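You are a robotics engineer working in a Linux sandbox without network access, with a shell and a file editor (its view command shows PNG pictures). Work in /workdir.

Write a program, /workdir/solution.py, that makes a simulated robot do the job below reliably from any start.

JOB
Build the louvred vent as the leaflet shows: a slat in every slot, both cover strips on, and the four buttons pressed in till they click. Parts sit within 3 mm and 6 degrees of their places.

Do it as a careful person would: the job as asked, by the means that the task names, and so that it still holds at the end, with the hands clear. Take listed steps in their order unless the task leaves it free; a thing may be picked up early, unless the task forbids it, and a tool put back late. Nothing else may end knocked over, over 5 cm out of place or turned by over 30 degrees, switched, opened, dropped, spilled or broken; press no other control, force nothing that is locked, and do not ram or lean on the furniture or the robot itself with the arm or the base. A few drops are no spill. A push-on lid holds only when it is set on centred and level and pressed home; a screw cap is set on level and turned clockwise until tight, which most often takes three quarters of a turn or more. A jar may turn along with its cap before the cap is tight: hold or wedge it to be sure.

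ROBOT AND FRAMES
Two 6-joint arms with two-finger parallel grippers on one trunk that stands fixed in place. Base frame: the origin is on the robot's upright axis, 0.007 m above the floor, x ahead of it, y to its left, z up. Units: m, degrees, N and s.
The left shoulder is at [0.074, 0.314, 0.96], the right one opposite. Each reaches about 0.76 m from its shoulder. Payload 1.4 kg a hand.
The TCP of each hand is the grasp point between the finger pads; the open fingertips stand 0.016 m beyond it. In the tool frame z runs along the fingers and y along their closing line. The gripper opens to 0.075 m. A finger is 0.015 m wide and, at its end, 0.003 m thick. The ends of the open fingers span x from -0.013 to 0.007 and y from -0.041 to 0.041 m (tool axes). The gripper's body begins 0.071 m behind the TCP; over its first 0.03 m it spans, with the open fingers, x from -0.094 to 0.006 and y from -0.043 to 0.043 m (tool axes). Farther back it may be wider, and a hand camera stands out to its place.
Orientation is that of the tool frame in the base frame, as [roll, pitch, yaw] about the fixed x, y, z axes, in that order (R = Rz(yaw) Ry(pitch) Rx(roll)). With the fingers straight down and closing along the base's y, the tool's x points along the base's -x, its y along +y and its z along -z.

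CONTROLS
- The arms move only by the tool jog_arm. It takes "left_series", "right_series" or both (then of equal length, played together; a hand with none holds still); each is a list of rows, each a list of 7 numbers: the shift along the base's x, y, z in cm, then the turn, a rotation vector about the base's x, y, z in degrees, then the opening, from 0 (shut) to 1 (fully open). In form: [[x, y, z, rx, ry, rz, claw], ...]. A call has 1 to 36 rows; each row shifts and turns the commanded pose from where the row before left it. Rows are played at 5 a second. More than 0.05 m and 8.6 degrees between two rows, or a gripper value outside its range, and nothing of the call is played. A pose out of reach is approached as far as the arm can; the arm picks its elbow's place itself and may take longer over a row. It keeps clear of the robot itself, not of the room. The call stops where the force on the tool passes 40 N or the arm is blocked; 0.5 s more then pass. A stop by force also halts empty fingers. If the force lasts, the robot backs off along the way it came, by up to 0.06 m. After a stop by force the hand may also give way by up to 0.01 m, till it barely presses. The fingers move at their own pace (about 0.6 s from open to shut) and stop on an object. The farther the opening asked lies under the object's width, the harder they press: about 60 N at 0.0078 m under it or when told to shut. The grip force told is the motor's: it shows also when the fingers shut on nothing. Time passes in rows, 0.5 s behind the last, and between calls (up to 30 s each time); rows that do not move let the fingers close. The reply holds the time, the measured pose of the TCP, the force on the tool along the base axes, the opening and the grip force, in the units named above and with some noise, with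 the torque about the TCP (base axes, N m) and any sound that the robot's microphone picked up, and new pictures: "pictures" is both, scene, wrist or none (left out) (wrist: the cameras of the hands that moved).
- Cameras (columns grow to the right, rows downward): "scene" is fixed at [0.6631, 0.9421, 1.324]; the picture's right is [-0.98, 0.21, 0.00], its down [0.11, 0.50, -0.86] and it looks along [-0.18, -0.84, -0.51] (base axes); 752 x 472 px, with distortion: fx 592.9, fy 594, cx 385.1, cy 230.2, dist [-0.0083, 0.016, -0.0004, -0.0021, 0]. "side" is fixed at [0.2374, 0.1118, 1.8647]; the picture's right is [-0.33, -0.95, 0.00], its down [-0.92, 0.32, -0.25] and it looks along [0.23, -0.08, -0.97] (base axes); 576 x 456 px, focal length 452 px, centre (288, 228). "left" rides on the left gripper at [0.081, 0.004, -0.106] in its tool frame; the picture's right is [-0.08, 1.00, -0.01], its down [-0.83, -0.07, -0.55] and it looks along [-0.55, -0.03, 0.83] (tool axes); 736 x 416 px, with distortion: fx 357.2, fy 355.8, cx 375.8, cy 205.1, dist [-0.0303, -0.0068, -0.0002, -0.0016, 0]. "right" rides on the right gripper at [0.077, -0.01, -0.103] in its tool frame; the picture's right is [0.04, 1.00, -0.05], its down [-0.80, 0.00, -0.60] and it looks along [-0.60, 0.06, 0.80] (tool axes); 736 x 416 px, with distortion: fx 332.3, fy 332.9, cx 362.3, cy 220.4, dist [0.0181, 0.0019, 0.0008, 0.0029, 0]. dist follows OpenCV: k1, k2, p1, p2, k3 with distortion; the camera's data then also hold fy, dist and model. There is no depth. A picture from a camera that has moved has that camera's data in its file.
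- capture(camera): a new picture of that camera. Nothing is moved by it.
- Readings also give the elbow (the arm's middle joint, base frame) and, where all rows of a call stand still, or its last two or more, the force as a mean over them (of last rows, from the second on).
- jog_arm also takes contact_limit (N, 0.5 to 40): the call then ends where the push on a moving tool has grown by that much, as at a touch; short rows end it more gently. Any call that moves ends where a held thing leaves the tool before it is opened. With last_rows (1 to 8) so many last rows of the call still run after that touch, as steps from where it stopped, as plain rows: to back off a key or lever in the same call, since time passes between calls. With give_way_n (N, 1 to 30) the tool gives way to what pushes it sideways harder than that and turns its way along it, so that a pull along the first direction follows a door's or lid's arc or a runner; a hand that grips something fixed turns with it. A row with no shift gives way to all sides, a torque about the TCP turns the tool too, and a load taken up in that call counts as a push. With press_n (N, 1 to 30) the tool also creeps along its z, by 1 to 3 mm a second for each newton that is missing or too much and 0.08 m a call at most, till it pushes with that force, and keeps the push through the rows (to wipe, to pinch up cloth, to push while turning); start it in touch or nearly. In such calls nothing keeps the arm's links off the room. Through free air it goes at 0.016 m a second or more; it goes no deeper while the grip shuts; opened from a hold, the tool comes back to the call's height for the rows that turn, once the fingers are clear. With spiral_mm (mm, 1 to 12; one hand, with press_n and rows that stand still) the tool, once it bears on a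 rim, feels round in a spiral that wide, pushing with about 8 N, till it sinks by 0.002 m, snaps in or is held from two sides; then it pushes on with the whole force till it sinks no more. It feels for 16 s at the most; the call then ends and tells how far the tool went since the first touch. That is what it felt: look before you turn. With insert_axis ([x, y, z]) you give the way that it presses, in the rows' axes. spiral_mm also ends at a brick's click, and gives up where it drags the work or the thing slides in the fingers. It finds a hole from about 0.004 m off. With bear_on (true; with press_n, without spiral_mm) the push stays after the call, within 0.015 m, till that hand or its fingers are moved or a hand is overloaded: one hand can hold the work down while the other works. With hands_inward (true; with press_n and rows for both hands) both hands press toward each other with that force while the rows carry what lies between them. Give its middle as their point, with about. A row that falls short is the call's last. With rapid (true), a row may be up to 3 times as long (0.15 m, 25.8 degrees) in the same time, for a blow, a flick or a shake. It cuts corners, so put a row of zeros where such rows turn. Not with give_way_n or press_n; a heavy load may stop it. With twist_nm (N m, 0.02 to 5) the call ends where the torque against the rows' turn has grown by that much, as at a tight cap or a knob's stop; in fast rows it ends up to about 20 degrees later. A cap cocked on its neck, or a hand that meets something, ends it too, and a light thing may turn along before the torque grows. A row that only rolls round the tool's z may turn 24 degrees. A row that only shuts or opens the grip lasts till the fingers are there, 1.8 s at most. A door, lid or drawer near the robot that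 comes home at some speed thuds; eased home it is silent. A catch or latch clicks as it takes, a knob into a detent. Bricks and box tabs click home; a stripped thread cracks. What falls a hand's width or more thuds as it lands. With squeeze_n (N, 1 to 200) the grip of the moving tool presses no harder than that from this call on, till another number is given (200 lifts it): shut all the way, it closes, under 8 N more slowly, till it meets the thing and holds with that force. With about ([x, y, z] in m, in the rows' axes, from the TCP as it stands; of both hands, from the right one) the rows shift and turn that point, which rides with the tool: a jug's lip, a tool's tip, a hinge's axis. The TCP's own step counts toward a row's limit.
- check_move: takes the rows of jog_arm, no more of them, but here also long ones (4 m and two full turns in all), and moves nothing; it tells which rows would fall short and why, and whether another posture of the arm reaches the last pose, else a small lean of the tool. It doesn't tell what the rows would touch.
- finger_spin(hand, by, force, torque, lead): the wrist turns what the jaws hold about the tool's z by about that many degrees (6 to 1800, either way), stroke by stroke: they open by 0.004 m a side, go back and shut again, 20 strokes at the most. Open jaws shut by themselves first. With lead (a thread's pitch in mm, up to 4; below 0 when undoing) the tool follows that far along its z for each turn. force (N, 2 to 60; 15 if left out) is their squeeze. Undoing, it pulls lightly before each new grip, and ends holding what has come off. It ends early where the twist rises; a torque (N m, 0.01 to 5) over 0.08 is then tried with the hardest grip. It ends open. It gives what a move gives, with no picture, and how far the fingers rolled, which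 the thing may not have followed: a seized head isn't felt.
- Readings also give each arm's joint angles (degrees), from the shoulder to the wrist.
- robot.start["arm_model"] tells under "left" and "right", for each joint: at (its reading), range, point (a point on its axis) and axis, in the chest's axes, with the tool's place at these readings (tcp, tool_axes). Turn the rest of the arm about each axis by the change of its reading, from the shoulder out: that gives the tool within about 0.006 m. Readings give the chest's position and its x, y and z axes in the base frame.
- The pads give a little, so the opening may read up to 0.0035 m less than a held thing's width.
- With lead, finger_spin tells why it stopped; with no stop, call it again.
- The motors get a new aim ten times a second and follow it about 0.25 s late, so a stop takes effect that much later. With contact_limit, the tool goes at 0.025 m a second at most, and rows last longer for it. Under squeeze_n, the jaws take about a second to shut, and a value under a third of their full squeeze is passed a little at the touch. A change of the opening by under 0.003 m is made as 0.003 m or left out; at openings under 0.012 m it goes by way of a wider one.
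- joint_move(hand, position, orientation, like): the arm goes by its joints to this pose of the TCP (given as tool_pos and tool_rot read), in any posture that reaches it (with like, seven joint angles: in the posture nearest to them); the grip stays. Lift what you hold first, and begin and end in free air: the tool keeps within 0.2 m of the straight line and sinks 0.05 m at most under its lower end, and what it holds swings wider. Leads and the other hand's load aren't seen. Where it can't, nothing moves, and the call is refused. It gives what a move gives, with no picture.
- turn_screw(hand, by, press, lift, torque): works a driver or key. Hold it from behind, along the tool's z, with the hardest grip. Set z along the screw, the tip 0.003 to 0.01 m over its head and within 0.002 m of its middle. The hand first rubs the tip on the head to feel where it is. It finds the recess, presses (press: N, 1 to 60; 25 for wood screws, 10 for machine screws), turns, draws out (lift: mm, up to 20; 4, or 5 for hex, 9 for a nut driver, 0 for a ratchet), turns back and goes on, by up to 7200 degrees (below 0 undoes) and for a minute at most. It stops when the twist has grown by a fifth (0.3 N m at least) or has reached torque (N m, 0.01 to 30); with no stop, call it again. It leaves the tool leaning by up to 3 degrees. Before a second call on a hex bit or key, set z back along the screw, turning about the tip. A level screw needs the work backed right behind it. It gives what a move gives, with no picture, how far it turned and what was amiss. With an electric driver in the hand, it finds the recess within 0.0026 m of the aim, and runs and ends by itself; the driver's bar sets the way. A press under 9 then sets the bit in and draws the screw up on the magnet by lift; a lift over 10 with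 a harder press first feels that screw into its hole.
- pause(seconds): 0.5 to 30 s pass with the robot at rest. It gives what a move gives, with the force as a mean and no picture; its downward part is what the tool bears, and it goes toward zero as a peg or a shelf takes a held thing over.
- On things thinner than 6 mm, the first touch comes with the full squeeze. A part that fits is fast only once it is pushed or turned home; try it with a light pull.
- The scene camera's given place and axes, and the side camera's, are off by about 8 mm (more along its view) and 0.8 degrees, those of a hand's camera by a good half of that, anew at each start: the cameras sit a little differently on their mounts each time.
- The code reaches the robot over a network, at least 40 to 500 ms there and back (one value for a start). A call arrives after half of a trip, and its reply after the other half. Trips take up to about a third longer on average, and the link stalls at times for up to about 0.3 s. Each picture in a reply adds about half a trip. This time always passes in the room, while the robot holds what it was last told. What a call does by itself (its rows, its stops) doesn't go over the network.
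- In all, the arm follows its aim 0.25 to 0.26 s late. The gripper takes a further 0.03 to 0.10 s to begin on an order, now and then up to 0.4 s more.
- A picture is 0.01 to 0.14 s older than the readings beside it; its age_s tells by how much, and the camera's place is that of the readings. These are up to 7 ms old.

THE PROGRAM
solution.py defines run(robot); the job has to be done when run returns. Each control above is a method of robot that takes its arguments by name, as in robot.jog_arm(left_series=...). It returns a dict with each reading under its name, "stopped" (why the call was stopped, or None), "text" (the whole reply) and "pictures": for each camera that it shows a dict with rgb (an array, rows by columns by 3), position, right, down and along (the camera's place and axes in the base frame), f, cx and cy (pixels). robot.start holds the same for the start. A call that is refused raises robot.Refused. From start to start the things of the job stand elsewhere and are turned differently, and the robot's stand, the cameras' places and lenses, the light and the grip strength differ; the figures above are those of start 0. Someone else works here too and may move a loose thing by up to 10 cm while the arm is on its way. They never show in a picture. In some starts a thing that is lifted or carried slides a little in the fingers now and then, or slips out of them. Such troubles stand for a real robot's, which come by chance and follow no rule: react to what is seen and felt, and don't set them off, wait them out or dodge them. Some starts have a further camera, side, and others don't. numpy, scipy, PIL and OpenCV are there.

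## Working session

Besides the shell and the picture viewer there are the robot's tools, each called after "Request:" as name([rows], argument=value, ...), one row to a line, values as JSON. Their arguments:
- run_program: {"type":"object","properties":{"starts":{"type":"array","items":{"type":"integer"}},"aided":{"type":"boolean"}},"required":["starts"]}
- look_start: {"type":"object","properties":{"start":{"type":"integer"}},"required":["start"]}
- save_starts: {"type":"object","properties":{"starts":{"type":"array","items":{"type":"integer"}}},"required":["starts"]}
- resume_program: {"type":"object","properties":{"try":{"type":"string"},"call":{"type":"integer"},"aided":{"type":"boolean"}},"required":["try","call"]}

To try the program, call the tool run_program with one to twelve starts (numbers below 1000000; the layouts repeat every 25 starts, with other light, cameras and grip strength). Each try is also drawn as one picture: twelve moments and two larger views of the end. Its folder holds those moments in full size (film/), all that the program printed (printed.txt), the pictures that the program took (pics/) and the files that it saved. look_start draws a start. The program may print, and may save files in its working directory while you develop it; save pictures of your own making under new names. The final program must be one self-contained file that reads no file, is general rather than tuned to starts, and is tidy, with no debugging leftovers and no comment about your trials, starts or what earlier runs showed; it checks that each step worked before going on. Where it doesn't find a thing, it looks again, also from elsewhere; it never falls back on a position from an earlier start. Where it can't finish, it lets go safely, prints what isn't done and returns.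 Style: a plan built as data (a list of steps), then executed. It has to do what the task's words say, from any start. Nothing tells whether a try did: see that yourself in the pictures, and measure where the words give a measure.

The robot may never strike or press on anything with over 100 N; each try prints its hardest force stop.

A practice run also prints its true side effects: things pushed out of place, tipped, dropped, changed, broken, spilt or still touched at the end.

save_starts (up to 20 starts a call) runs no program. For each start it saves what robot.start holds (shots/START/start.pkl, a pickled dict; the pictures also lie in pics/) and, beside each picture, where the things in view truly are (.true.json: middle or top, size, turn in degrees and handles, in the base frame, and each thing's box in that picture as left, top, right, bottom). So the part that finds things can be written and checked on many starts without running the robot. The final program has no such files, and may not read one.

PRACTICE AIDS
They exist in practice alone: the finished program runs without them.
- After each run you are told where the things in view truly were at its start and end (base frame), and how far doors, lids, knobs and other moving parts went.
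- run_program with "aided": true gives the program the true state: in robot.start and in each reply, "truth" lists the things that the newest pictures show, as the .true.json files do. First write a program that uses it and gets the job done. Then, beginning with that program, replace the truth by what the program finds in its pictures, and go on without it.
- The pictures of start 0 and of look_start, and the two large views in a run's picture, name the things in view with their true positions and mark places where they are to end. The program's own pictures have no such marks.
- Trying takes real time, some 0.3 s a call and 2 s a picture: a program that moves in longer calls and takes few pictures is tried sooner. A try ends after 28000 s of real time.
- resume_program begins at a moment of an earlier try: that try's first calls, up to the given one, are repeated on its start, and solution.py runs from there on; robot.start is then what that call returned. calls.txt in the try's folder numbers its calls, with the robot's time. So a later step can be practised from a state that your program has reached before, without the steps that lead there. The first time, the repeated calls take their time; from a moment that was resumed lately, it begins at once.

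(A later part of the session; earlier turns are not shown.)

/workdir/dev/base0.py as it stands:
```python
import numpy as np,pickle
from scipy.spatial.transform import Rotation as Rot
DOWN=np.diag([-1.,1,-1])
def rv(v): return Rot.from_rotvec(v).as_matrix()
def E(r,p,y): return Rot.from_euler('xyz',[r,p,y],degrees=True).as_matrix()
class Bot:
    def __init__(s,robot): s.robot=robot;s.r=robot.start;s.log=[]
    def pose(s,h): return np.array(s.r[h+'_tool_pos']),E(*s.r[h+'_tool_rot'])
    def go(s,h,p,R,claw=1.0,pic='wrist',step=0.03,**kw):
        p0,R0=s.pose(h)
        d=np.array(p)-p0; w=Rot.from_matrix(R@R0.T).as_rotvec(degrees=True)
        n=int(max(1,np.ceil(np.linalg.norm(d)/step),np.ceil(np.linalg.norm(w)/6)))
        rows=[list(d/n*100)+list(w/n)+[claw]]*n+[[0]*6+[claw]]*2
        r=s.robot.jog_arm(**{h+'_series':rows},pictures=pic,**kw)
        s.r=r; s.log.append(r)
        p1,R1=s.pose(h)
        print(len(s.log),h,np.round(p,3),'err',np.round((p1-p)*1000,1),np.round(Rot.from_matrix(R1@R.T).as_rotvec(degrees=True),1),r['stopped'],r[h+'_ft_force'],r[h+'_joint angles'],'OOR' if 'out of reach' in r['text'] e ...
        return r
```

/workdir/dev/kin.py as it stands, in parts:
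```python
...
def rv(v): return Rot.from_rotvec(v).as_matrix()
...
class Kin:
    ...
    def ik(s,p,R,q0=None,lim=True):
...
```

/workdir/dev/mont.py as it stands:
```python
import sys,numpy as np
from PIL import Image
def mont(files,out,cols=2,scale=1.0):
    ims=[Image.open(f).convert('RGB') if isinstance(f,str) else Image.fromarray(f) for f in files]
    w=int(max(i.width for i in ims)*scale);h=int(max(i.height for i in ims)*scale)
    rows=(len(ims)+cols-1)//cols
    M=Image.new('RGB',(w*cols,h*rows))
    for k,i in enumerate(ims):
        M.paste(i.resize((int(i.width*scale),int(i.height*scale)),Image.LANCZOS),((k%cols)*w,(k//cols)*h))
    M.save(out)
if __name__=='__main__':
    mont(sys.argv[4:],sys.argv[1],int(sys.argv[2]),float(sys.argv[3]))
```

View /tmp/m.png

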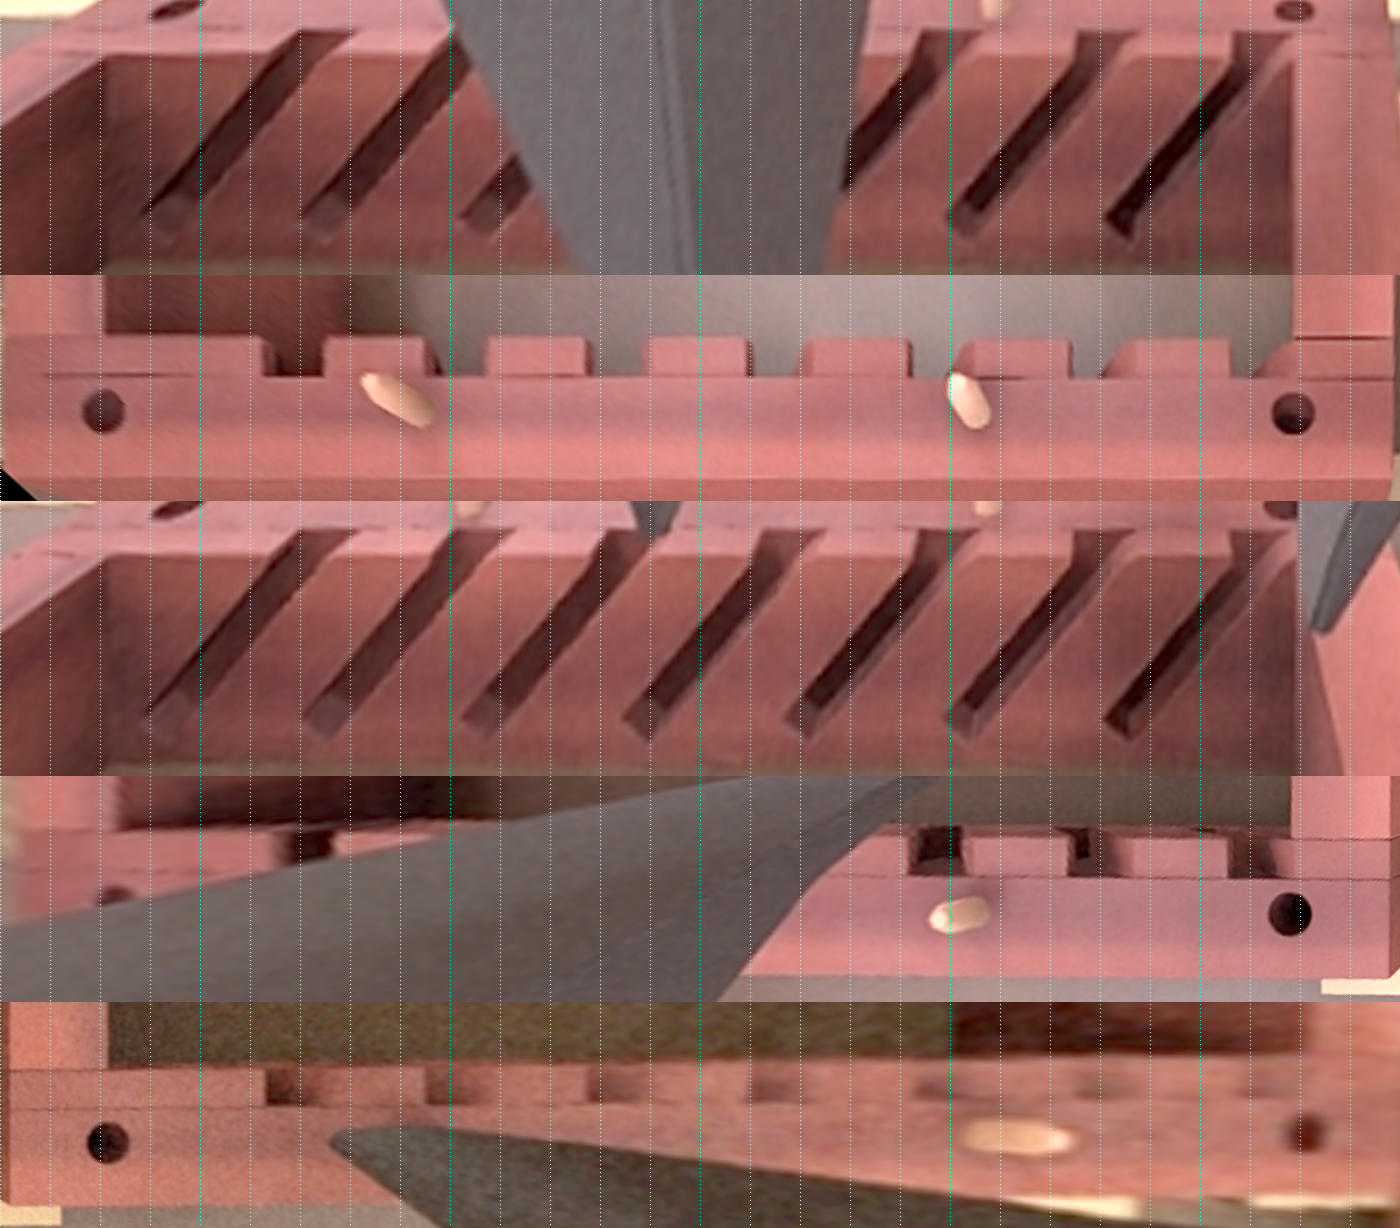

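```bash
cd /workdir; cat dev/base0.py > solution.py; cat >> solution.py <<'E'
def run(robot):
    b=Bot(robot)
    F=np.array([0.565,-0.018,0.753])
    def O(yaw=0,pitch=0,roll=0): return E(0,0,yaw)@E(0,-pitch,0)@E(0,0,roll)@DOWN
    h='right'
    b.go(h,[0.45,-0.15,0.93],O(0,10),pic='none')
    b.go(h,[0.52,-0.05,0.88],E(40,0,0)@O(0,15),pic='none')
    L=[]
    def jog(rows,tag,**kw):
        r=robot.jog_arm(right_series=rows,pictures='none',**kw); b.r=r
        L.append((tag,np.array(rows),r)); return r
    z=[0,0,0,0,0,0,1]
    for i in range(3): jog([z]*3,'still')
    for ax in range(3):
        for sgn in (1,-1,-1,1):
            for i in range(6):
                row=list(z);row[ax]=0.15*sgn
                jog([row,z],'ax%d'%ax)
    for ax in (3,4,5):
        for sgn in (1,-1,-1,1):
            for i in range(4):
                row=list(z);row[ax]=0.6*sgn
                jog([row,z],'ax%d'%ax)
    rng=np.random.default_rng(0)
    acc=np.zeros(6)
    for i in range(25):
        t=rng.normal(size=6)*[1,1,.7,2,2,2]; d=t-acc;acc=t
        jog([list(d/3)+[1]]*3+[z],'rnd')
    for c in (0.7,0.4,0.1,0.0):
        r=robot.jog_arm(right_series=[[0]*6+[c]],pictures='wrist');b.log.append(r)
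    print(r['text'])
    pickle.dump((L,b.log),open('log.pkl','wb'))
E
```

```text
(no output)
```

Request:
run_program(starts=[5])

```text
start 5: the program ran to its end; ended at 177 s after 154 calls; force stops 0; side effects: none; picture: runs/006_start5/film.png
truly, at the start (base frame, m): louvre slat middle [0.565, 0.356, 0.78], turned 90.0 degrees; louvre slat middle [0.565, 0.324, 0.78], turned 90.0 degrees; louvre slat middle [0.565, 0.292, 0.78], turned 90.0 degrees; louvre slat middle [0.565, 0.26, 0.78], turned 90.0 degrees; louvre slat middle [0.565, 0.228, 0.78], turned 90.0 degrees; louvre slat middle [0.565, 0.196, 0.78], turned 90.0 degrees; louvre slat middle [0.565, 0.164, 0.78], turned 90.0 degrees; cover strip middle [0.542, -0.225, 0.766], turned -167.0 degrees; cover strip middle [0.566, -0.294, 0.766], turned -173.0 degrees; beech button middle [0.48, -0.37, 0.772], turned -174.0 degrees; beech button middle [0.53, -0.37, 0.772], turned -72.0 degrees; beech button middle [0.58, -0.37, 0.772], turned 54.0 degrees; beech button middle [0.63, -0.37, 0.772], turned 19.0 degrees
truly, at the end (base frame, m): louvre slat middle [0.565, 0.356, 0.78], turned 90.0 degrees; louvre slat middle [0.565, 0.324, 0.78], turned 90.0 degrees; louvre slat middle [0.565, 0.292, 0.78], turned 90.0 degrees; louvre slat middle [0.565, 0.26, 0.78], turned 90.0 degrees; louvre slat middle [0.565, 0.228, 0.78], turned 90.0 degrees; louvre slat middle [0.565, 0.196, 0.78], turned 90.0 degrees; louvre slat middle [0.565, 0.164, 0.78], turned 90.0 degrees; cover strip middle [0.542, -0.225, 0.766], turned -167.0 degrees; cover strip middle [0.566, -0.294, 0.766], turned -173.0 degrees; beech button middle [0.48, -0.37, 0.772], turned -174.0 degrees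; beech button middle [0.53, -0.37, 0.772], turned -72.0 degrees; beech button middle [0.58, -0.37, 0.772], turned 54.0 degrees; beech button middle [0.63, -0.37, 0.772], turned 19.0 degrees; louvre frame middle [0.565, -0.018, 0.778], turned -90.0 degrees; louvre jig board middle [0.555, -0.018, 0.754], turned -90.0 degrees; green t-shirt middle [0.715, -0.018, 0.696], its own corners (two of the hem, then the upper outer ends) [[0.348, -0.267, 0.696], [0.348, 0.231, 0.696], [0.897, 0.344, 0.695], [0.898, -0.38, 0.695]], the middle of its top edge [1.028, -0.018, 0.696], 100% lying open
1 right [ 0.45 -0.15  0.93] err [-0.5 -1.  -0.1] [ 0.4 -0.2  0.3] None [-2.0, -0.3, -0.6] [20.1, 33.2, 0.0, 72.1, 65.0, 93.1, 19.6] 
2 right [ 0.52 -0.05  0.88] err [-0.1  2.2  2.8] [-0.5  0.1  0.1] None [0.3, 0.8, 0.8] [17.2, 43.7, 0.0, 76.4, 30.0, 59.3, 31.0] 
time_s: 176.6
left_tool_pos: [0.2629, 0.466, 0.9842]
left_tool_rot: [179.3, 0.2, -179.9]
left_ft_force: [0.3, 0.1, 0.2]
left_mean force: [0.05, 0.13, -0.09]
left_torque: [-0.02, 0.01, 0.0]
left_finger_gap: 0.0751
left_gripper_force: 0.0
left_joint angles: [-33.7, 5.0, 0.0, 98.4, 76.1, 90.5, -33.6]
left_elbow: [0.0959, 0.3239, 1.223]
right_tool_pos: [0.5213, -0.0533, 0.8693]
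right_tool_rot: [139.2, 12.4, 172.0]
right_ft_force: [-1.0, -0.2, 0.7]
right_mean force: [-0.53, -0.19, 0.36]
right_torque: [-0.01, 0.05, 0.0]
right_finger_gap: 0.0
right_gripper_force: 44.0
right_joint angles: [16.5, 45.0, 0.0, 77.5, 28.0, 58.1, 28.5]
right_elbow: [0.2579, -0.2409, 1.147]
right joints allow a turn about the tool's z of: [90.0, -150.0]
chest position: [-0.0, 0.0003, 0.9599]
chest axes: [[1.0, 0.0, 0.0], [0.0, 1.0, 0.0], [0.0, 0.0, 1.0]]
```

```bash
cd /workdir; cat > /tmp/a.py <<'E'
import pickle,sys,glob,numpy as np
sys.path.insert(0,'/workdir/dev')
from kin import *
np.set_printoptions(suppress=True,linewidth=200)
L,log=pickle.load(open(sorted(glob.glob('/workdir/runs/*/log.pkl'))[-1],'rb'))
st=pickle.load(open('shots/5/start.pkl','rb'));K=Kin(st,'right')
r=log[1];p0=np.array(r['right_tool_pos']);R0=E(*r['right_tool_rot'])
c=np.zeros(6);q0,_=K.ik(p0,R0,np.radians(r['right_joint angles'])[K.idx]);print(np.degrees(q0))
Rc=R0.copy()
for n,(tag,rows,r) in enumerate(L):
    c+=rows[:,:6].sum(0)
    for row in rows: Rc=rv(np.radians(row[3:6]))@Rc
    p=np.array(r['right_tool_pos']);R=E(*r['right_tool_rot'])
    q,_=K.ik(p,R,q0);qc,_=K.ik(p0+c[:3]/100,Rc,q0)
    if n<52 or n%4==0: print(tag,np.round(c[:3]*10,1),np.round(c[3:],1),'|',np.round((p-p0)*1000,1),np.round(Rot.from_matrix(R@R0.T).as_rotvec(degrees=True),1),'| qc-q',np.round(np.degrees(qc-q),2),r['right_ft_force'])
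E
python3 /tmp/a.py
```

```text
[17.19892905 43.72918486 76.40532358 30.0553043  59.20695963 30.96984571]
still [0. 0. 0.] [0. 0. 0.] | [0. 0. 0.] [0. 0. 0.] | qc-q [0. 0. 0. 0. 0. 0.] [-0.2, -0.6, 0.3]
still [0. 0. 0.] [0. 0. 0.] | [0. 0. 0.] [0. 0. 0.] | qc-q [0. 0. 0. 0. 0. 0.] [0.7, -0.6, 0.1]
still [0. 0. 0.] [0. 0. 0.] | [0. 0. 0.] [0. 0. 0.] | qc-q [0. 0. 0. 0. 0. 0.] [0.9, 0.6, 0.3]
ax0 [1.5 0.  0. ] [0. 0. 0.] | [ 1.2 -0.5 -1.3] [-0.1  0.1 -0.1] | qc-q [ 0.03 -0.02 -0.22  0.14 -0.08 -0.07] [-2.8, -0.6, 0.4]
ax0 [3. 0. 0.] [0. 0. 0.] | [ 3.6 -1.6 -2.1] [ 0.   0.  -0.2] | qc-q [ 0.19 -0.08 -0.36  0.44 -0.01 -0.01] [-5.4, -1.5, -0.4]
ax0 [4.5 0.  0. ] [0. 0. 0.] | [ 5.2 -0.9 -1.2] [-0.  -0.1 -0.3] | qc-q [ 0.09  0.05 -0.38  0.52 -0.14 -0.18] [-1.8, 0.3, 0.6]
ax0 [6. 0. 0.] [0. 0. 0.] | [ 6.6 -1.1 -1.6] [-0.  -0.1 -0.3] | qc-q [ 0.11  0.06 -0.49  0.61 -0.13 -0.16] [-0.5, 0.3, 0.0]
ax0 [7.5 0.  0. ] [0. 0. 0.] | [ 7.8 -1.2 -2.2] [-0.  -0.1 -0.4] | qc-q [ 0.11  0.15 -0.81  0.89 -0.18 -0.27] [-3.0, -0.1, 0.1]
ax0 [9. 0. 0.] [0. 0. 0.] | [10.2 -1.  -2. ] [-0.  -0.1 -0.4] | qc-q [ 0.11 -0.06 -0.39  0.68 -0.18 -0.26] [-1.8, -0.6, -0.7]
ax0 [7.5 0.  0. ] [0. 0. 0.] | [ 9.9 -1.3 -2.2] [-0.  -0.1 -0.4] | qc-q [ 0.19 -0.34  0.06  0.46 -0.14 -0.19] [0.9, -0.3, 0.1]
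ax0 [6. 0. 0.] [0. 0. 0.] | [ 7.1 -1.  -4.4] [-0.1  0.3 -0.3] | qc-q [ 0.12 -0.57  0.07  0.24 -0.14 -0.2 ] [2.5, 0.1, 1.0]
ax0 [4.5 0.  0. ] [0. 0. 0.] | [ 5.4 -2.3 -6.5] [-0.3  0.7 -0.4] | qc-q [ 0.24 -0.83  0.17 -0.   -0.14 -0.09] [1.7, 0.6, -0.3]
ax0 [3. 0. 0.] [0. 0. 0.] | [ 4.1 -2.8 -7.9] [-0.3  0.9 -0.4] | qc-q [ 0.33 -1.09  0.3  -0.08 -0.01 -0.05] [1.5, 0.4, 0.8]
ax0 [1.5 0.  0. ] [0. 0. 0.] | [ 1.5 -3.2 -8.3] [-0.3  0.9 -0.3] | qc-q [ 0.32 -0.92 -0.05 -0.01 -0.06  0.07] [1.9, 0.7, -1.4]
ax0 [-0.  0.  0.] [0. 0. 0.] | [ 0.6 -2.9 -7.9] [-0.3  0.9 -0.3] | qc-q [ 0.31 -1.04  0.26 -0.18 -0.06  0.06] [1.3, 0.2, -0.1]
ax0 [-1.5  0.   0. ] [0. 0. 0.] | [-1.1 -3.2 -7.1] [-0.3  0.9 -0.3] | qc-q [ 0.36 -0.91  0.16 -0.19  0.05  0.08] [0.9, 0.3, -0.2]
ax0 [-3.  0.  0.] [0. 0. 0.] | [-2.7 -3.4 -7.5] [-0.3  0.8 -0.3] | qc-q [ 0.37 -0.84 -0.07  0.04  0.02  0.12] [1.3, 0.5, 0.5]
ax0 [-4.5  0.   0. ] [0. 0. 0.] | [-3.8 -3.  -8.2] [-0.3  0.9 -0.3] | qc-q [ 0.35 -1.07  0.17 -0.03  0.05  0.07] [1.9, 0.0, 0.9]
ax0 [-6.  0.  0.] [0. 0. 0.] | [-5.4 -3.  -7.9] [-0.2  0.7 -0.3] | qc-q [ 0.36 -0.94 -0.04  0.18  0.1   0.08] [2.0, 0.6, 0.5]
ax0 [-7.5  0.   0. ] [0. 0. 0.] | [-6.7 -3.2 -7.8] [-0.2  0.7 -0.3] | qc-q [ 0.4  -0.97  0.03  0.13  0.12  0.11] [0.9, 0.4, -0.3]
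ax0 [-9.  0.  0.] [0. 0. 0.] | [-8.1 -3.4 -7.2] [-0.2  0.7 -0.3] | qc-q [ 0.42 -0.94  0.11 -0.    0.13  0.14] [2.4, 1.0, -0.9]
ax0 [-7.5  0.   0. ] [0. 0. 0.] | [-7.8 -3.9 -7.4] [-0.2  0.7 -0.3] | qc-q [ 0.44 -0.66 -0.41  0.24  0.14  0.15] [0.8, 0.0, -0.9]
ax0 [-6.  0.  0.] [0. 0. 0.] | [-5.6 -3.2 -4.7] [-0.   0.3 -0.3] | qc-q [ 0.37 -0.31 -0.51  0.5   0.07  0.03] [-0.4, -0.2, 0.2]
ax0 [-4.5  0.   0. ] [0. 0. 0.] | [-3.5 -2.7 -2. ] [-0.   0.  -0.3] | qc-q [ 0.32 -0.06 -0.38  0.42  0.01  0.03] [-1.8, 0.8, -0.9]
ax0 [-3.  0.  0.] [0. 0. 0.] | [-2.  -2.8 -1.4] [ 0.1 -0.1 -0.4] | qc-q [ 0.34  0.13 -0.61  0.65  0.02 -0.06] [-2.3, -0.4, 0.3]
ax0 [-1.5  0.   0. ] [0. 0. 0.] | [-0.4 -2.2 -2.8] [ 0.1 -0.1 -0.4] | qc-q [ 0.28 -0.03 -0.68  0.91 -0.02 -0.13] [-1.6, 0.0, -0.7]
ax0 [-0.  0.  0.] [0. 0. 0.] | [ 1.6 -3.  -2.1] [ 0.1 -0.1 -0.5] | qc-q [ 0.38  0.01 -0.58  0.77 -0.02 -0.13] [1.6, 0.8, -0.9]
ax1 [-0.   1.5  0. ] [0. 0. 0.] | [ 1.2 -1.1 -2.2] [ 0.1 -0.1 -0.3] | qc-q [ 0.33 -0.03 -0.52  0.67  0.06  0.03] [-1.9, -0.9, -0.5]
ax1 [-0.  3.  0.] [0. 0. 0.] | [ 1.9 -0.5 -1.6] [ 0.2 -0.2 -0.3] | qc-q [ 0.47 -0.02 -0.45  0.65  0.18  0.16] [-2.3, -1.5, -1.3]
ax1 [-0.   4.5  0. ] [0. 0. 0.] | [ 1.6  0.2 -1.8] [ 0.2 -0.1 -0.3] | qc-q [ 0.56  0.02 -0.55  0.59  0.26  0.23] [-1.2, -0.6, -0.5]
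ax1 [-0.  6.  0.] [0. 0. 0.] | [ 2.1  2.5 -1.1] [ 0.3 -0.1 -0.1] | qc-q [ 0.52 -0.13 -0.17  0.39  0.38  0.26] [-1.4, -0.6, 0.2]
ax1 [-0.   7.5  0. ] [0. 0. 0.] | [ 1.2  4.  -1.9] [ 0.3  0.  -0.1] | qc-q [ 0.51 -0.11 -0.38  0.44  0.45  0.19] [-1.6, -1.4, -0.4]
ax1 [-0.  9.  0.] [0. 0. 0.] | [ 1.7  6.5 -0.4] [ 0.4 -0.1 -0.1] | qc-q [ 0.43 -0.1  -0.12  0.34  0.46  0.11] [-2.1, -0.2, -0.4]
ax1 [-0.   7.5  0. ] [0. 0. 0.] | [ 2.1  5.2 -0.8] [ 0.4 -0.1 -0.2] | qc-q [ 0.41 -0.18 -0.08  0.45  0.4  -0.01] [-1.2, -0.5, 0.1]
ax1 [-0.  6.  0.] [0. 0. 0.] | [ 2.6  4.7 -1. ] [ 0.4 -0.1 -0.2] | qc-q [ 0.32 -0.37  0.2   0.4   0.35 -0.1 ] [-0.4, -1.0, -0.3]
ax1 [-0.   4.5  0. ] [0. 0. 0.] | [ 1.8  3.5 -1.9] [ 0.3  0.  -0.2] | qc-q [ 0.25 -0.35 -0.    0.48  0.27 -0.18] [0.7, 0.8, -0.2]
ax1 [-0.  3.  0.] [0. 0. 0.] | [ 1.1  2.  -3.5] [ 0.1  0.3 -0.3] | qc-q [ 0.2  -0.47 -0.06  0.41  0.15 -0.22] [0.5, -0.7, -0.3]
ax1 [-0.   1.5  0. ] [0. 0. 0.] | [ 0.6  0.7 -4.7] [ 0.1  0.4 -0.3] | qc-q [ 0.14 -0.53 -0.18  0.49  0.08 -0.26] [-2.0, 0.4, -0.2]
ax1 [-0. -0.  0.] [0. 0. 0.] | [ 1.7 -1.5 -4.4] [ 0.   0.2 -0.4] | qc-q [ 0.23 -0.53 -0.12  0.58 -0.01 -0.23] [0.8, -0.4, 0.7]
ax1 [-0.  -1.5  0. ] [0. 0. 0.] | [ 1.4 -3.2 -5.7] [-0.   0.3 -0.3] | qc-q [ 0.23 -0.68 -0.09  0.52 -0.   -0.11] [1.0, 0.5, 0.0]
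ax1 [-0. -3.  0.] [0. 0. 0.] | [ 1.7 -4.2 -5.7] [-0.   0.4 -0.3] | qc-q [ 0.2  -0.85  0.2   0.34  0.02 -0.17] [0.7, -0.2, -0.7]
ax1 [-0.  -4.5  0. ] [0. 0. 0.] | [ 2.2 -5.8 -5.9] [-0.   0.3 -0.3] | qc-q [ 0.21 -0.9   0.24  0.41 -0.01 -0.13] [1.8, 0.3, 0.5]
ax1 [-0. -6.  0.] [0. 0. 0.] | [ 1.1 -6.9 -6.8] [-0.1  0.4 -0.3] | qc-q [ 0.12 -0.82 -0.07  0.56 -0.11 -0.22] [0.6, 0.6, -0.4]
ax1 [-0.  -7.5  0. ] [0. 0. 0.] | [ 1.7 -8.3 -6. ] [-0.   0.4 -0.3] | qc-q [ 0.15 -0.89  0.2   0.41 -0.01 -0.22] [1.0, -0.1, -0.3]
ax1 [-0. -9.  0.] [0. 0. 0.] | [ 2.1 -9.1 -6.1] [-0.   0.3 -0.3] | qc-q [ 0.07 -0.96  0.28  0.51 -0.08 -0.28] [1.1, 0.1, -0.1]
ax1 [-0.  -7.5  0. ] [0. 0. 0.] | [ 1.9 -8.7 -6.1] [-0.   0.3 -0.3] | qc-q [ 0.19 -0.86  0.11  0.51 -0.02 -0.15] [0.5, 0.4, -0.9]
ax1 [-0. -6.  0.] [0. 0. 0.] | [ 1.9 -8.1 -5.9] [-0.   0.3 -0.2] | qc-q [ 0.3  -0.85  0.16  0.34  0.08  0.06] [0.9, -0.4, -0.3]
ax1 [-0.  -4.5  0. ] [0. 0. 0.] | [ 1.4 -7.3 -6.1] [-0.   0.3 -0.2] | qc-q [ 0.37 -0.71 -0.12  0.46  0.11  0.12] [-1.2, -0.4, -0.7]
ax1 [-0. -3.  0.] [0. 0. 0.] | [ 0.7 -6.  -6. ] [-0.   0.5 -0.2] | qc-q [ 0.39 -0.67 -0.16  0.29  0.2   0.1 ] [0.0, -0.5, -0.5]
ax1 [-0.  -1.5  0. ] [0. 0. 0.] | [ 0.6 -4.5 -5.1] [ 0.1  0.5 -0.2] | qc-q [ 0.41 -0.57 -0.18  0.25  0.3   0.09] [0.1, -0.2, -1.0]
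ax1 [-0. -0.  0.] [0. 0. 0.] | [ 0.2 -2.6 -4.4] [ 0.2  0.5 -0.1] | qc-q [ 0.38 -0.49 -0.2   0.22  0.42  0.13] [-0.1, -0.1, -0.4]
ax2 [-0.  -0.   1.5] [0. 0. 0.] | [ 0.4 -2.7 -4. ] [ 0.2  0.5 -0.1] | qc-q [ 0.4  -0.6  -0.26  0.38  0.43  0.15] [-0.4, 0.1, 0.3]
ax2 [-0. -0.  3.] [0. 0. 0.] | [ 0.9 -2.3 -2.6] [ 0.2  0.4 -0.1] | qc-q [ 0.36 -0.67 -0.17  0.46  0.37  0.13] [0.3, -0.1, 0.3]
ax2 [-0. -0.  9.] [0. 0. 0.] | [ 0.5 -2.5 -0.1] [ 0.1  0.6 -0.1] | qc-q [ 0.37 -0.93 -0.47  0.81  0.37  0.12] [1.0, 0.2, -1.1]
ax2 [-0. -0.  3.] [0. 0. 0.] | [-0.2 -2.8 -1.8] [ 0.1  0.7 -0.1] | qc-q [ 0.39 -0.56 -0.11 -0.02  0.42  0.12] [0.3, -0.3, -0.1]
ax2 [-0. -0. -3.] [0. 0. 0.] | [ 1.1 -2.5 -3.4] [ 0.2  0.3 -0.2] | qc-q [ 0.4  -0.21  0.2  -0.2   0.39  0.06] [-0.3, 0.7, 0.0]
ax2 [-0. -0. -9.] [0. 0. 0.] | [ 1.3 -2.7 -7.8] [ 0.3  0.1 -0.1] | qc-q [ 0.44 -0.05  0.24 -0.29  0.45  0.1 ] [0.1, -0.2, 0.4]
ax2 [-0. -0. -3.] [0. 0. 0.] | [ 0.8 -2.6 -7.7] [ 0.2  0.3 -0.2] | qc-q [ 0.4  -0.45 -0.4   0.64  0.39  0.06] [-0.7, -0.2, 0.2]
ax3 [-0. -0. -0.] [1.2 0.  0. ] | [-0.5 -2.5 -6. ] [ 0.9  0.6 -0.1] | qc-q [ 0.22 -0.53 -0.24  0.06 -0.07  0.16] [-2.1, -0.3, -0.4]
ax3 [-0. -0. -0.] [1.2 0.  0. ] | [ 0.  -1.9 -2.7] [ 1.6  0.4 -0. ] | qc-q [ 0.35 -0.36 -0.13  0.14  0.59  0.06] [-0.6, -1.2, -0.7]
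ax3 [-0. -0. -0.] [-1.2  0.   0. ] | [ 1.5 -2.7 -2.2] [-0.9  0.1 -0.4] | qc-q [ 0.43 -0.19 -0.33  0.56  0.34 -0.15] [-0.1, 0.0, 0.0]
ax3 [-0. -0. -0.] [-1.2  0.   0. ] | [ 0.5 -2.5 -3.4] [-1.3  0.1 -0.4] | qc-q [ 0.27 -0.1  -0.59  0.59 -0.08 -0.07] [2.6, 0.3, -0.1]
ax4 [-0. -0. -0.] [-0.   1.2  0. ] | [ 0.2 -1.7 -1.6] [ 0.1  1.1 -0. ] | qc-q [ 0.21  0.04 -0.49  0.48  0.14  0.17] [-0.8, 0.2, 0.3]
ax4 [-0. -0. -0.] [-0.   1.2  0. ] | [-0.9 -1.9 -5.6] [0.2 2.2 0.1] | qc-q [ 0.31 -0.82  0.18 -0.34  0.58  0.13] [2.9, 1.4, 0.4]
ax4 [-0. -0. -0.] [-0.  -1.2  0. ] | [-0.6 -2.2 -7.5] [ 0.1 -0.1 -0.1] | qc-q [ 0.33 -0.99  0.09 -0.12  0.47  0.02] [-1.7, -0.7, 0.0]
ax4 [-0. -0. -0.] [-0.  -1.2  0. ] | [ 0.5 -1.9 -2.6] [ 0.  -1.  -0.2] | qc-q [ 0.25 -0.23 -0.2   0.24  0.11  0.04] [-1.0, -0.8, 1.4]
ax5 [-0. -0. -0.] [-0.  -0.   1.2] | [ 0.7 -1.8 -1.4] [ 0.  -0.   0.9] | qc-q [ 0.21  0.01 -0.36  0.4  -0.04 -0.09] [-1.1, -0.4, -1.0]
ax5 [-0. -0. -0.] [-0.  -0.   1.2] | [ 0.6 -1.5 -4. ] [0.4 0.3 1.5] | qc-q [ 0.33 -0.69  0.18  0.09  0.66  0.35] [1.0, 0.0, -0.2]
ax5 [-0. -0. -0.] [-0.  -0.  -1.2] | [-0.6 -1.6 -6.1] [ 0.3  0.8 -1. ] | qc-q [ 0.33 -0.83 -0.03  0.12  0.76  0.25] [4.0, 0.7, 0.0]
ax5 [-0. -0. -0.] [-0.  -0.  -1.2] | [ 0.5 -2.5 -4.9] [-0.2  0.5 -1.6] | qc-q [ 0.27 -0.54 -0.05  0.04 -0.06 -0.07] [-1.3, -0.6, 0.6]
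rnd [13.   9.5 -4.9] [-2.5 -1.2  0.1] | [13.2  7.8 -6.1] [-2.1 -1.3 -0. ] | qc-q [ 0.29  0.17 -0.81  0.84  0.45 -0.05] [-1.3, -0.7, 0.3]
rnd [-10.1  -2.1  -1.1] [1.1 0.4 0.7] | [-10.3  -3.3  -7. ] [0.9 1.1 0.6] | qc-q [ 0.12 -0.72  0.04  0.02 -0.02  0.05] [1.1, 0.5, 0.0]
rnd [-12.9   4.    3. ] [ 1.4 -2.4 -1.3] | [-13.2   1.6  -2.9] [ 1.4 -1.7 -1.5] | qc-q [ 0.27 -0.51 -0.42  0.41  0.12  0.14] [0.8, 0.6, -0.1]
rnd [ 0.5 20.   1.3] [-1.3 -0.8 -2.2] | [-1.3 16.7 -5.2] [-0.9  0.3 -2.3] | qc-q [ 0.46 -0.36 -0.92  0.57  0.77  0.18] [-0.7, 0.6, -0.5]
rnd [ -1.6 -10.7   6.1] [-2.6 -1.4  1.2] | [ -3.3 -11.9   1.6] [-2.  -0.2  1.1] | qc-q [ 0.28 -0.49 -0.3   0.08  0.8   0.03] [1.1, -0.1, -0.9]
rnd [-14.2   2.6  -4. ] [-2.1 -2.1  0.5] | [-13.4  -1.4 -10.9] [-1.9 -0.9 -0.3] | qc-q [ 0.53 -0.82 -0.12  0.18  0.26 -0.06] [1.5, 0.1, -0.4]
```

```bash
cd /workdir
mkdir -p dev/src; cat > dev/src/a_head.py <<'E'
"""Builds the louvred vent: seven slats, two cover strips, four buttons.

All places are measured with the hand cameras by fitting solid models of the
parts to the edges in the pictures. The arms are soft, so every part is led
home by touch, with light pushes against the faces that guide it.
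"""
import cv2
import numpy as np
from scipy.spatial import ConvexHull
from scipy.spatial.transform import Rotation

MM = 0.001
DEG = np.pi / 180
X, Y, Z = np.eye(3)


# ---------------------------------------------------------------- poses

def unit(v):
    return v / np.linalg.norm(v, axis=-1, keepdims=True)


def rot(vector):
    return cv2.Rodrigues(np.asarray(vector, float))[0]


def rotvec(matrix):
    return Rotation.from_matrix(matrix).as_rotvec()


def pose(position=(0, 0, 0), rotation=None):
    t = np.eye(4)
    t[:3, 3] = position
    if rotation is not None:
        t[:3, :3] = rotation
    return t


def inv(t):
    return pose(-t[:3, :3].T @ t[:3, 3], t[:3, :3].T)


def carry(t, points):
    return np.asarray(points, float) @ t[:3, :3].T + t[:3, 3]


def nudge(t, twist):
    """The pose shifted by twist[:3] and turned in place by twist[3:]."""
    return pose(t[:3, 3] + twist[:3], rot(twist[3:]) @ t[:3, :3])


def offset(t, origin):
    """The twist that nudges origin to t."""
    return np.r_[t[:3, 3] - origin[:3, 3], rotvec(t[:3, :3] @ origin[:3, :3].T)]


def cross_matrix(v):
    return np.array([[0, -v[2], v[1]], [v[2], 0, -v[0]], [-v[1], v[0], 0]])


def spread(shift_mm, turn_deg, axes=None):
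    """Covariance of a twist from its deviations along and about three axes."""
    s = np.r_[np.ones(3) * shift_mm * MM, np.ones(3) * turn_deg * DEG]
    both = np.kron(np.eye(2), np.eye(3) if axes is None else axes)
    return both @ np.diag(s ** 2) @ both.T

E
cat > dev/src/b_solids.py <<'E'

# ---------------------------------------------------------------- solid models

NOTHING, BOARD, RED, PALE, BEECH, HOLE, TABLE, ROBOT = range(8)

# Usual look of each material: log brightness, log red/green, log green/blue.
LOOKS = np.array([[0, 0, 0], [0.0, 0.20, 0.08], [0.2, 0.68, 0.06], [0.75, 0.19, 0.36],
                  [0.8, 0.32, 0.26], [-0.6, 0.5, 0.05], [0.9, 0.16, 0.4], [-0.2, 0.05, -0.05]])


class Solid:
    """A convex piece, given by its corners in mm."""

    def __init__(self, corners, material, rounded=False):
        self.corners = np.array(corners, float) * MM
        self.material = material
        hull = ConvexHull(self.corners)
        _, first, face = np.unique(np.round(hull.equations, 5) + 0.0, axis=0,
                                   return_index=True, return_inverse=True)
        self.planes = hull.equations[first]
        self.edges = []
        for i, (simplex, neighbours) in enumerate(zip(hull.simplices, hull.neighbors)):
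            for k, j in enumerate(neighbours):
                a, b = self.planes[face[i], :3], self.planes[face[j], :3]
                if i < j and a @ b < 0.99999 and material not in (ROBOT, TABLE):
                    ends = self.corners[np.delete(simplex, k)]
                    self.edges.append((*ends, a, b, rounded and a @ b > 0.6))


def box(xs, ys, zs, material):
    return Solid([(x, y, z) for x in xs for y in ys for z in zs], material)


def lathe(x, y, profile, material, sides=16):
    """A turned piece about an upright axis; profile lists (radius, height)."""
    angles = np.arange(sides) * 2 * np.pi / sides
    return Solid([(x + r * np.cos(a), y + r * np.sin(a), z) for r, z in profile for a in angles],
                 material, rounded=True)


def hole(x, y, z, radius):
    return lathe(x, y, [(radius, z - 0.03), (radius, z + 0.03)], HOLE)


def clipped(polygon, *limits):
    """The part of a convex polygon where normal . point <= level for all limits."""
    for normal, level in limits:
        points, polygon = np.array(polygon, float), []
        for p, q in zip(points, np.roll(points, -1, axis=0)):
            a, b = p @ normal - level, q @ normal - level
            if a <= 0:
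                polygon.append(p)
            if a * b < 0:
                polygon.append(p + (q - p) * a / (a - b))
    return polygon


class Shape:
    """Solids that move together, with points along their edges."""

    def __init__(self, solids, spacing=2 * MM):
        self.solids = solids
        rows = []
        for solid in solids:
            for p, q, a, b, soft in solid.edges:
                length = np.linalg.norm(q - p)
                count = max(1, int(round(length / spacing)))
                rows += [np.r_[p + (q - p) * (i + 0.5) / count, (q - p) / count, a, b, soft]
                         for i in range(count)]
        rows = np.array(rows).reshape(-1, 13)
        self.points, self.steps, self.side_a, self.side_b = np.split(rows[:, :12], 4, axis=1)
        self.soft = rows[:, 12] > 0


class Body:
    """A shape at a place; with a covariance, the fit may move it."""

    def __init__(self, shape, place=None, covariance=None):
        self.shape = shape
        self.place = np.eye(4) if place is None else place
        self.covariance = covariance


def cast(bodies, eye, rays):
    """First hits of unit rays: distance, material, normal and index of the body."""
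    count = len(rays)
    depth = np.full(count, 9.0)
    material = np.zeros(count, int)
    normal = np.zeros((count, 3))
    owner = np.full(count, -1)
    for index, body in enumerate(bodies):
        turn = body.place[:3, :3]
        origin, local = carry(inv(body.place), eye), rays @ turn
        for solid in body.shape.solids:
            towards = unit(solid.corners - origin)
            axis = unit(towards.mean(axis=0))
            cone = (towards @ axis).min()
            near = np.flatnonzero(local @ axis >= cone) if cone > 0 else np.arange(count)
            if not len(near):
                continue
            slope = local[near] @ solid.planes[:, :3].T + 1e-12
            t = -(solid.planes[:, :3] @ origin + solid.planes[:, 3]) / slope
            entries = np.where(slope < 0, t, -9)
            entry = entries.max(axis=1)
            hit = (entry <= np.where(slope > 0, t, 9).min(axis=1)) & (entry > 0) & (entry < depth[near])
            near = near[hit]
            depth[near], material[near], owner[near] = entry[hit], solid.material, index
            normal[near] = solid.planes[entries[hit].argmax(axis=1), :3] @ turn.T
    return depth, material, normal, owner

E
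cat > dev/src/d_vision.py <<'E'

# ---------------------------------------------------------------- pictures

def looks_of(rgb):
    r, g, b = np.moveaxis(np.asarray(rgb, np.float32) + 6, -1, 0)
    return np.stack([np.log(r + g + b), np.log(r / g), np.log(g / b)], axis=-1)


def camera_pose(picture):
    axes = np.array([picture["right"], picture["down"], picture["along"]]).T
    return pose(picture["position"], Rotation.from_matrix(axes).as_matrix())


class View:
    """A picture, the place of its camera, and the robot's parts that hide some of it."""

    def __init__(self, picture, place, covariance=None, screens=()):
        self.image = cv2.GaussianBlur(picture["rgb"].astype(np.float32), (0, 0), 0.6)
        self.focal = np.array([picture["f"], picture.get("fy", picture["f"])])
        self.centre = np.array([picture["cx"], picture["cy"]]) - PIXEL_CENTRE
        self.dist = np.array(picture.get("dist", np.zeros(5)), float)
        self.size = np.array(self.image.shape[1::-1])
        self.place, self.covariance = place, covariance
        self.screens = list(screens)

    def project(self, points):
        """Pixels of points; those behind or far beside the camera land outside."""
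        local = (np.asarray(points) - self.place[:3, 3]) @ self.place[:3, :3]
        x, y = np.moveaxis(np.clip(local[..., :2] / np.maximum(local[..., 2:], 1e-4), -1.5, 1.5), -1, 0)
        k1, k2, p1, p2, k3 = self.dist
        r = np.minimum(x * x + y * y, 2.0)
        gain = 1 + r * (k1 + r * (k2 + r * k3))
        bent = np.stack([x * gain + 2 * p1 * x * y + p2 * (r + 2 * x * x),
                         y * gain + p1 * (r + 2 * y * y) + 2 * p2 * x * y], axis=-1)
        return np.where(local[..., 2:] > 0.01, bent * self.focal + self.centre, -1e3)

    def rays(self, pixels):
        flat = (np.asarray(pixels, float).reshape(-1, 1, 2) - self.centre) / self.focal
        flat = cv2.undistortPoints(flat, np.eye(3), self.dist)[:, 0]
        return unit(np.c_[flat, np.ones(len(flat))]) @ self.place[:3, :3].T

    def inside(self, pixels, margin=3):
        return np.all((pixels >= margin) & (pixels <= self.size - 1 - margin), axis=-1)

    def colours(self, pixels):
        grid = np.asarray(pixels, np.float32)
        flat = grid.reshape(len(grid), -1, 2)
        seen = cv2.remap(self.image, flat, None, cv2.INTER_LINEAR, borderMode=cv2.BORDER_REPLICATE)
        return seen.reshape(grid.shape[:-1] + (3,))

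    def trace(self, bodies, rays):
        screens = [Body(s.shape, self.place @ s.place) for s in self.screens]
        return cast(list(bodies) + screens, self.place[:3, 3], rays)


class Edges:
    """The models' edges that a view should show, and the steps of colour found across them."""

    def __init__(self, view, bodies, reach):
        self.view, self.reach = view, reach
        eye = view.place[:3, 3]
        parts = [self.facing(view, body, index) for index, body in enumerate(bodies)]
        local, points, across, owner = (np.concatenate(p) for p in zip(*parts))
        self.count = len(points)
        if not self.count:
            return
        pixels = view.project(points)
        probes = np.concatenate([pixels + across * s for s in (-1.0, 1.0, -3.0, 3.0)])
        rays = np.concatenate([unit(points - eye), view.rays(probes)])
        depth, material, normal, _ = (a.reshape((5, len(points)) + a.shape[1:])
                                      for a in view.trace(bodies, rays))
        clear = depth[0] > np.linalg.norm(points - eye, axis=1) - 0.5 * MM
        differs = (material[1] != material[2]) | (np.sum(normal[1] * normal[2], axis=1) < 0.75)
        plain = (material[1] == material[3]) & (material[2] == material[4])
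        known = np.all((material[1:] != NOTHING) & (material[1:] != ROBOT), axis=0)
        keep = clear & differs & plain & known
        self.local, self.owner, self.across = local[keep], owner[keep], across[keep]
        self.pixels, self.materials = pixels[keep], material[1:3, keep]
        self.count = int(keep.sum())
        if self.count:
            self.search()

    @staticmethod
    def facing(view, body, index):
        shape = body.shape
        sight = carry(inv(body.place), view.place[:3, 3]) - shape.points
        a, b = np.sum(sight * shape.side_a, axis=1) > 0, np.sum(sight * shape.side_b, axis=1) > 0
        front = np.flatnonzero(np.where(shape.soft, a != b, a | b))
        pixels = view.project(carry(body.place, shape.points[front]))
        step = view.project(carry(body.place, (shape.points + shape.steps)[front])) - pixels
        length = np.linalg.norm(step, axis=1)
        keep = view.inside(pixels, 5) & (front * 0.618034 % 1 < length / 4) & (length < 100)
        local = shape.points[front[keep]]
        across = step[keep, ::-1] * [-1, 1] / length[keep, None]
        return local, carry(body.place, local), across, np.full(len(local), index)

    def search(self):
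        """Scores every offset across each edge by how well its step of colour fits."""
        steps = np.arange(-self.reach - 3, self.reach + 4)
        line = self.pixels[:, None] + steps[:, None] * self.across[:, None]
        along = 1.3 * self.across[:, None, ::-1] * [1, -1]
        profile = sum(self.view.colours(line + along * t) for t in (-1, 0, 1)) / 3
        slope = np.linalg.norm(profile[:, 2:] - profile[:, :-2], axis=2)[:, 1:-1]
        before, here, after = slope[:, :-2], slope[:, 1:-1], slope[:, 2:]
        one, other = (profile[:, :-6] + profile[:, 1:-5]) / 2, (profile[:, 6:] + profile[:, 5:-1]) / 2
        change = looks_of(other) - looks_of(one)
        wanted = (LOOKS[self.materials[1]] - LOOKS[self.materials[0]])[:, None]
        misfit = (change - wanted) / (np.array([0.5, 0.11, 0.12]) + 0.25 * np.abs(wanted))
        contrast = here / (0.05 * (one + other).mean(axis=2) + 4)
        score = np.exp(-0.5 * np.sum(misfit ** 2, axis=2)) * contrast ** 2 / (1 + contrast ** 2)
        score *= (here >= before) & (here > after) & self.view.inside(line[:, 3:-3], 1)
        score *= np.where(self.materials[0] == self.materials[1], 0.6, 1.0)[:, None]
        fine = 0.5 * (before - after) / np.minimum(before - 2 * here + after, -1e-6)
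        best = np.argsort(-score, axis=1)[:, :5]
        self.profile = score
        self.scores = np.take_along_axis(score, best, axis=1)
        self.offsets = np.take_along_axis(steps[3:-3] + np.clip(fine, -0.5, 0.5), best, axis=1)

    def compare(self, bodies, sigma):
        """Weights, pixel errors, and the pixel motion for a shift of each edge point."""
        view = self.view
        points = np.empty_like(self.local)
        for index, body in enumerate(bodies):
            mine = self.owner == index
            points[mine] = carry(body.place, self.local[mine])
        moved = np.sum((view.project(points) - self.pixels) * self.across, axis=1)
        errors = self.offsets - moved[:, None]
        belief = self.scores * np.exp(-0.5 * (errors / sigma) ** 2)
        total = belief.sum(axis=1)
        error = np.sum(belief * errors, axis=1) / (total + 1e-9)
        local = (points - view.place[:3, 3]) @ view.place[:3, :3]
        side = self.across * view.focal / local[:, 2:]
        motion = np.c_[side, -np.sum(side * local[:, :2], axis=1) / local[:, 2]] @ view.place[:3, :3].T
        return total / (total + 0.12), error, points, motion


class Fit:
    """Moves the views and bodies that have a covariance until the edges agree."""

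    def __init__(self, views, bodies, reaches=(10, 5, 3), priors=None):
        self.views, self.bodies = views, bodies
        self.free = [v for v in views + bodies if v.covariance is not None]
        self.priors = priors or [v.place for v in self.free]
        for reach in reaches:
            self.edges = [e for e in (Edges(view, bodies, reach) for view in views) if e.count]
            for sigma in np.geomspace(reach * 0.5, max(0.7, reach * 0.15), 7):
                self.step(sigma)

    def step(self, sigma):
        size = 6 * len(self.free)
        normal, pull = np.zeros((size, size)), np.zeros(size)
        for edges in self.edges:
            weight, error, points, motion = edges.compare(self.bodies, sigma)
            rows = np.zeros((edges.count, size))
            for i, item in enumerate(self.free):
                sign = -1.0 if item is edges.view else (
                    (edges.owner == self.bodies.index(item))[:, None] if item in self.bodies else 0.0)
                rows[:, 6 * i:6 * i + 6] = sign * np.c_[motion, np.cross(points - item.place[:3, 3], motion)]
            weight = weight / (1.5 + 0.4 * sigma) ** 2
            normal += rows.T @ (rows * weight[:, None])
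            pull += rows.T @ (weight * error)
        self.information = normal.copy()
        for i, (item, prior) in enumerate(zip(self.free, self.priors)):
            part = slice(6 * i, 6 * i + 6)
            firmness = np.linalg.inv(item.covariance)
            normal[part, part] += firmness
            pull[part] += firmness @ offset(prior, item.place)
        self.covariance = np.linalg.inv(normal)
        for item, twist in zip(self.free, (self.covariance @ pull).reshape(-1, 6)):
            item.place = nudge(item.place, twist)

    def uncertainty(self, item):
        i = 6 * self.free.index(item)
        return self.covariance[i:i + 6, i:i + 6]

    def support(self, body=None, view=None):
        """How many edge points should show, and the share of them that was found."""
        found = [np.zeros(0)]
        for edges in self.edges:
            if view in (None, edges.view):
                weight = edges.compare(self.bodies, 1.0)[0]
                found.append(weight if body is None else weight[edges.owner == self.bodies.index(body)])
        found = np.concatenate(found)
        return len(found), found.sum() / max(1, len(found))


def swing_onto_edges(view, bodies, reach):
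    """Turns a badly known camera in place to where most edges are met."""
    edges = Edges(view, bodies, reach + 12)
    if edges.count < 30:
        return
    _, _, points, motion = edges.compare(bodies, 1.0)
    rate = -np.cross(points - view.place[:3, 3], motion) @ view.place[:3, :3]
    width = reach / 12 + 1
    score = cv2.GaussianBlur(edges.profile.astype(np.float32), (0, 0), sigmaX=width, sigmaY=0.01)
    score = np.pad(score - score.mean(axis=1, keepdims=True), ((0, 0), (1, 1)))
    pans = np.linspace(-reach, reach, 21) / view.focal[0]
    turns = np.stack(np.meshgrid(pans, pans, pans[::4] * 0.8), axis=-1).reshape(-1, 3)
    some = np.arange(0, edges.count, 1 + edges.count // 700)
    column = np.clip(np.rint(turns @ rate[some].T).astype(int) + edges.reach + 1, 0, score.shape[1] - 1)
    best = turns[score[some, column].sum(axis=1).argmax()]
    view.place = view.place @ pose(rotation=rot(best))

E
cat > /tmp/fing.py <<'E'
import pickle,sys,numpy as np,cv2
sys.path.insert(0,'/workdir/dev')
from mont import mont
L,log=pickle.load(open('/workdir/runs/006_start5/log.pkl','rb'))
ims=[]
for r in log[2:]:
    print(r['right_finger_gap']); im=r['pictures']['right']['rgb']
    im=(255*np.clip(im/200,0,1)**.6).astype('u1')[150:,100:600]
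    ims.append(im)
mont(ims,'/tmp/m.png',2,1.6)
E
python3 /tmp/fing.py
```

```text
0.0531
0.0299
0.0081
0.0
```

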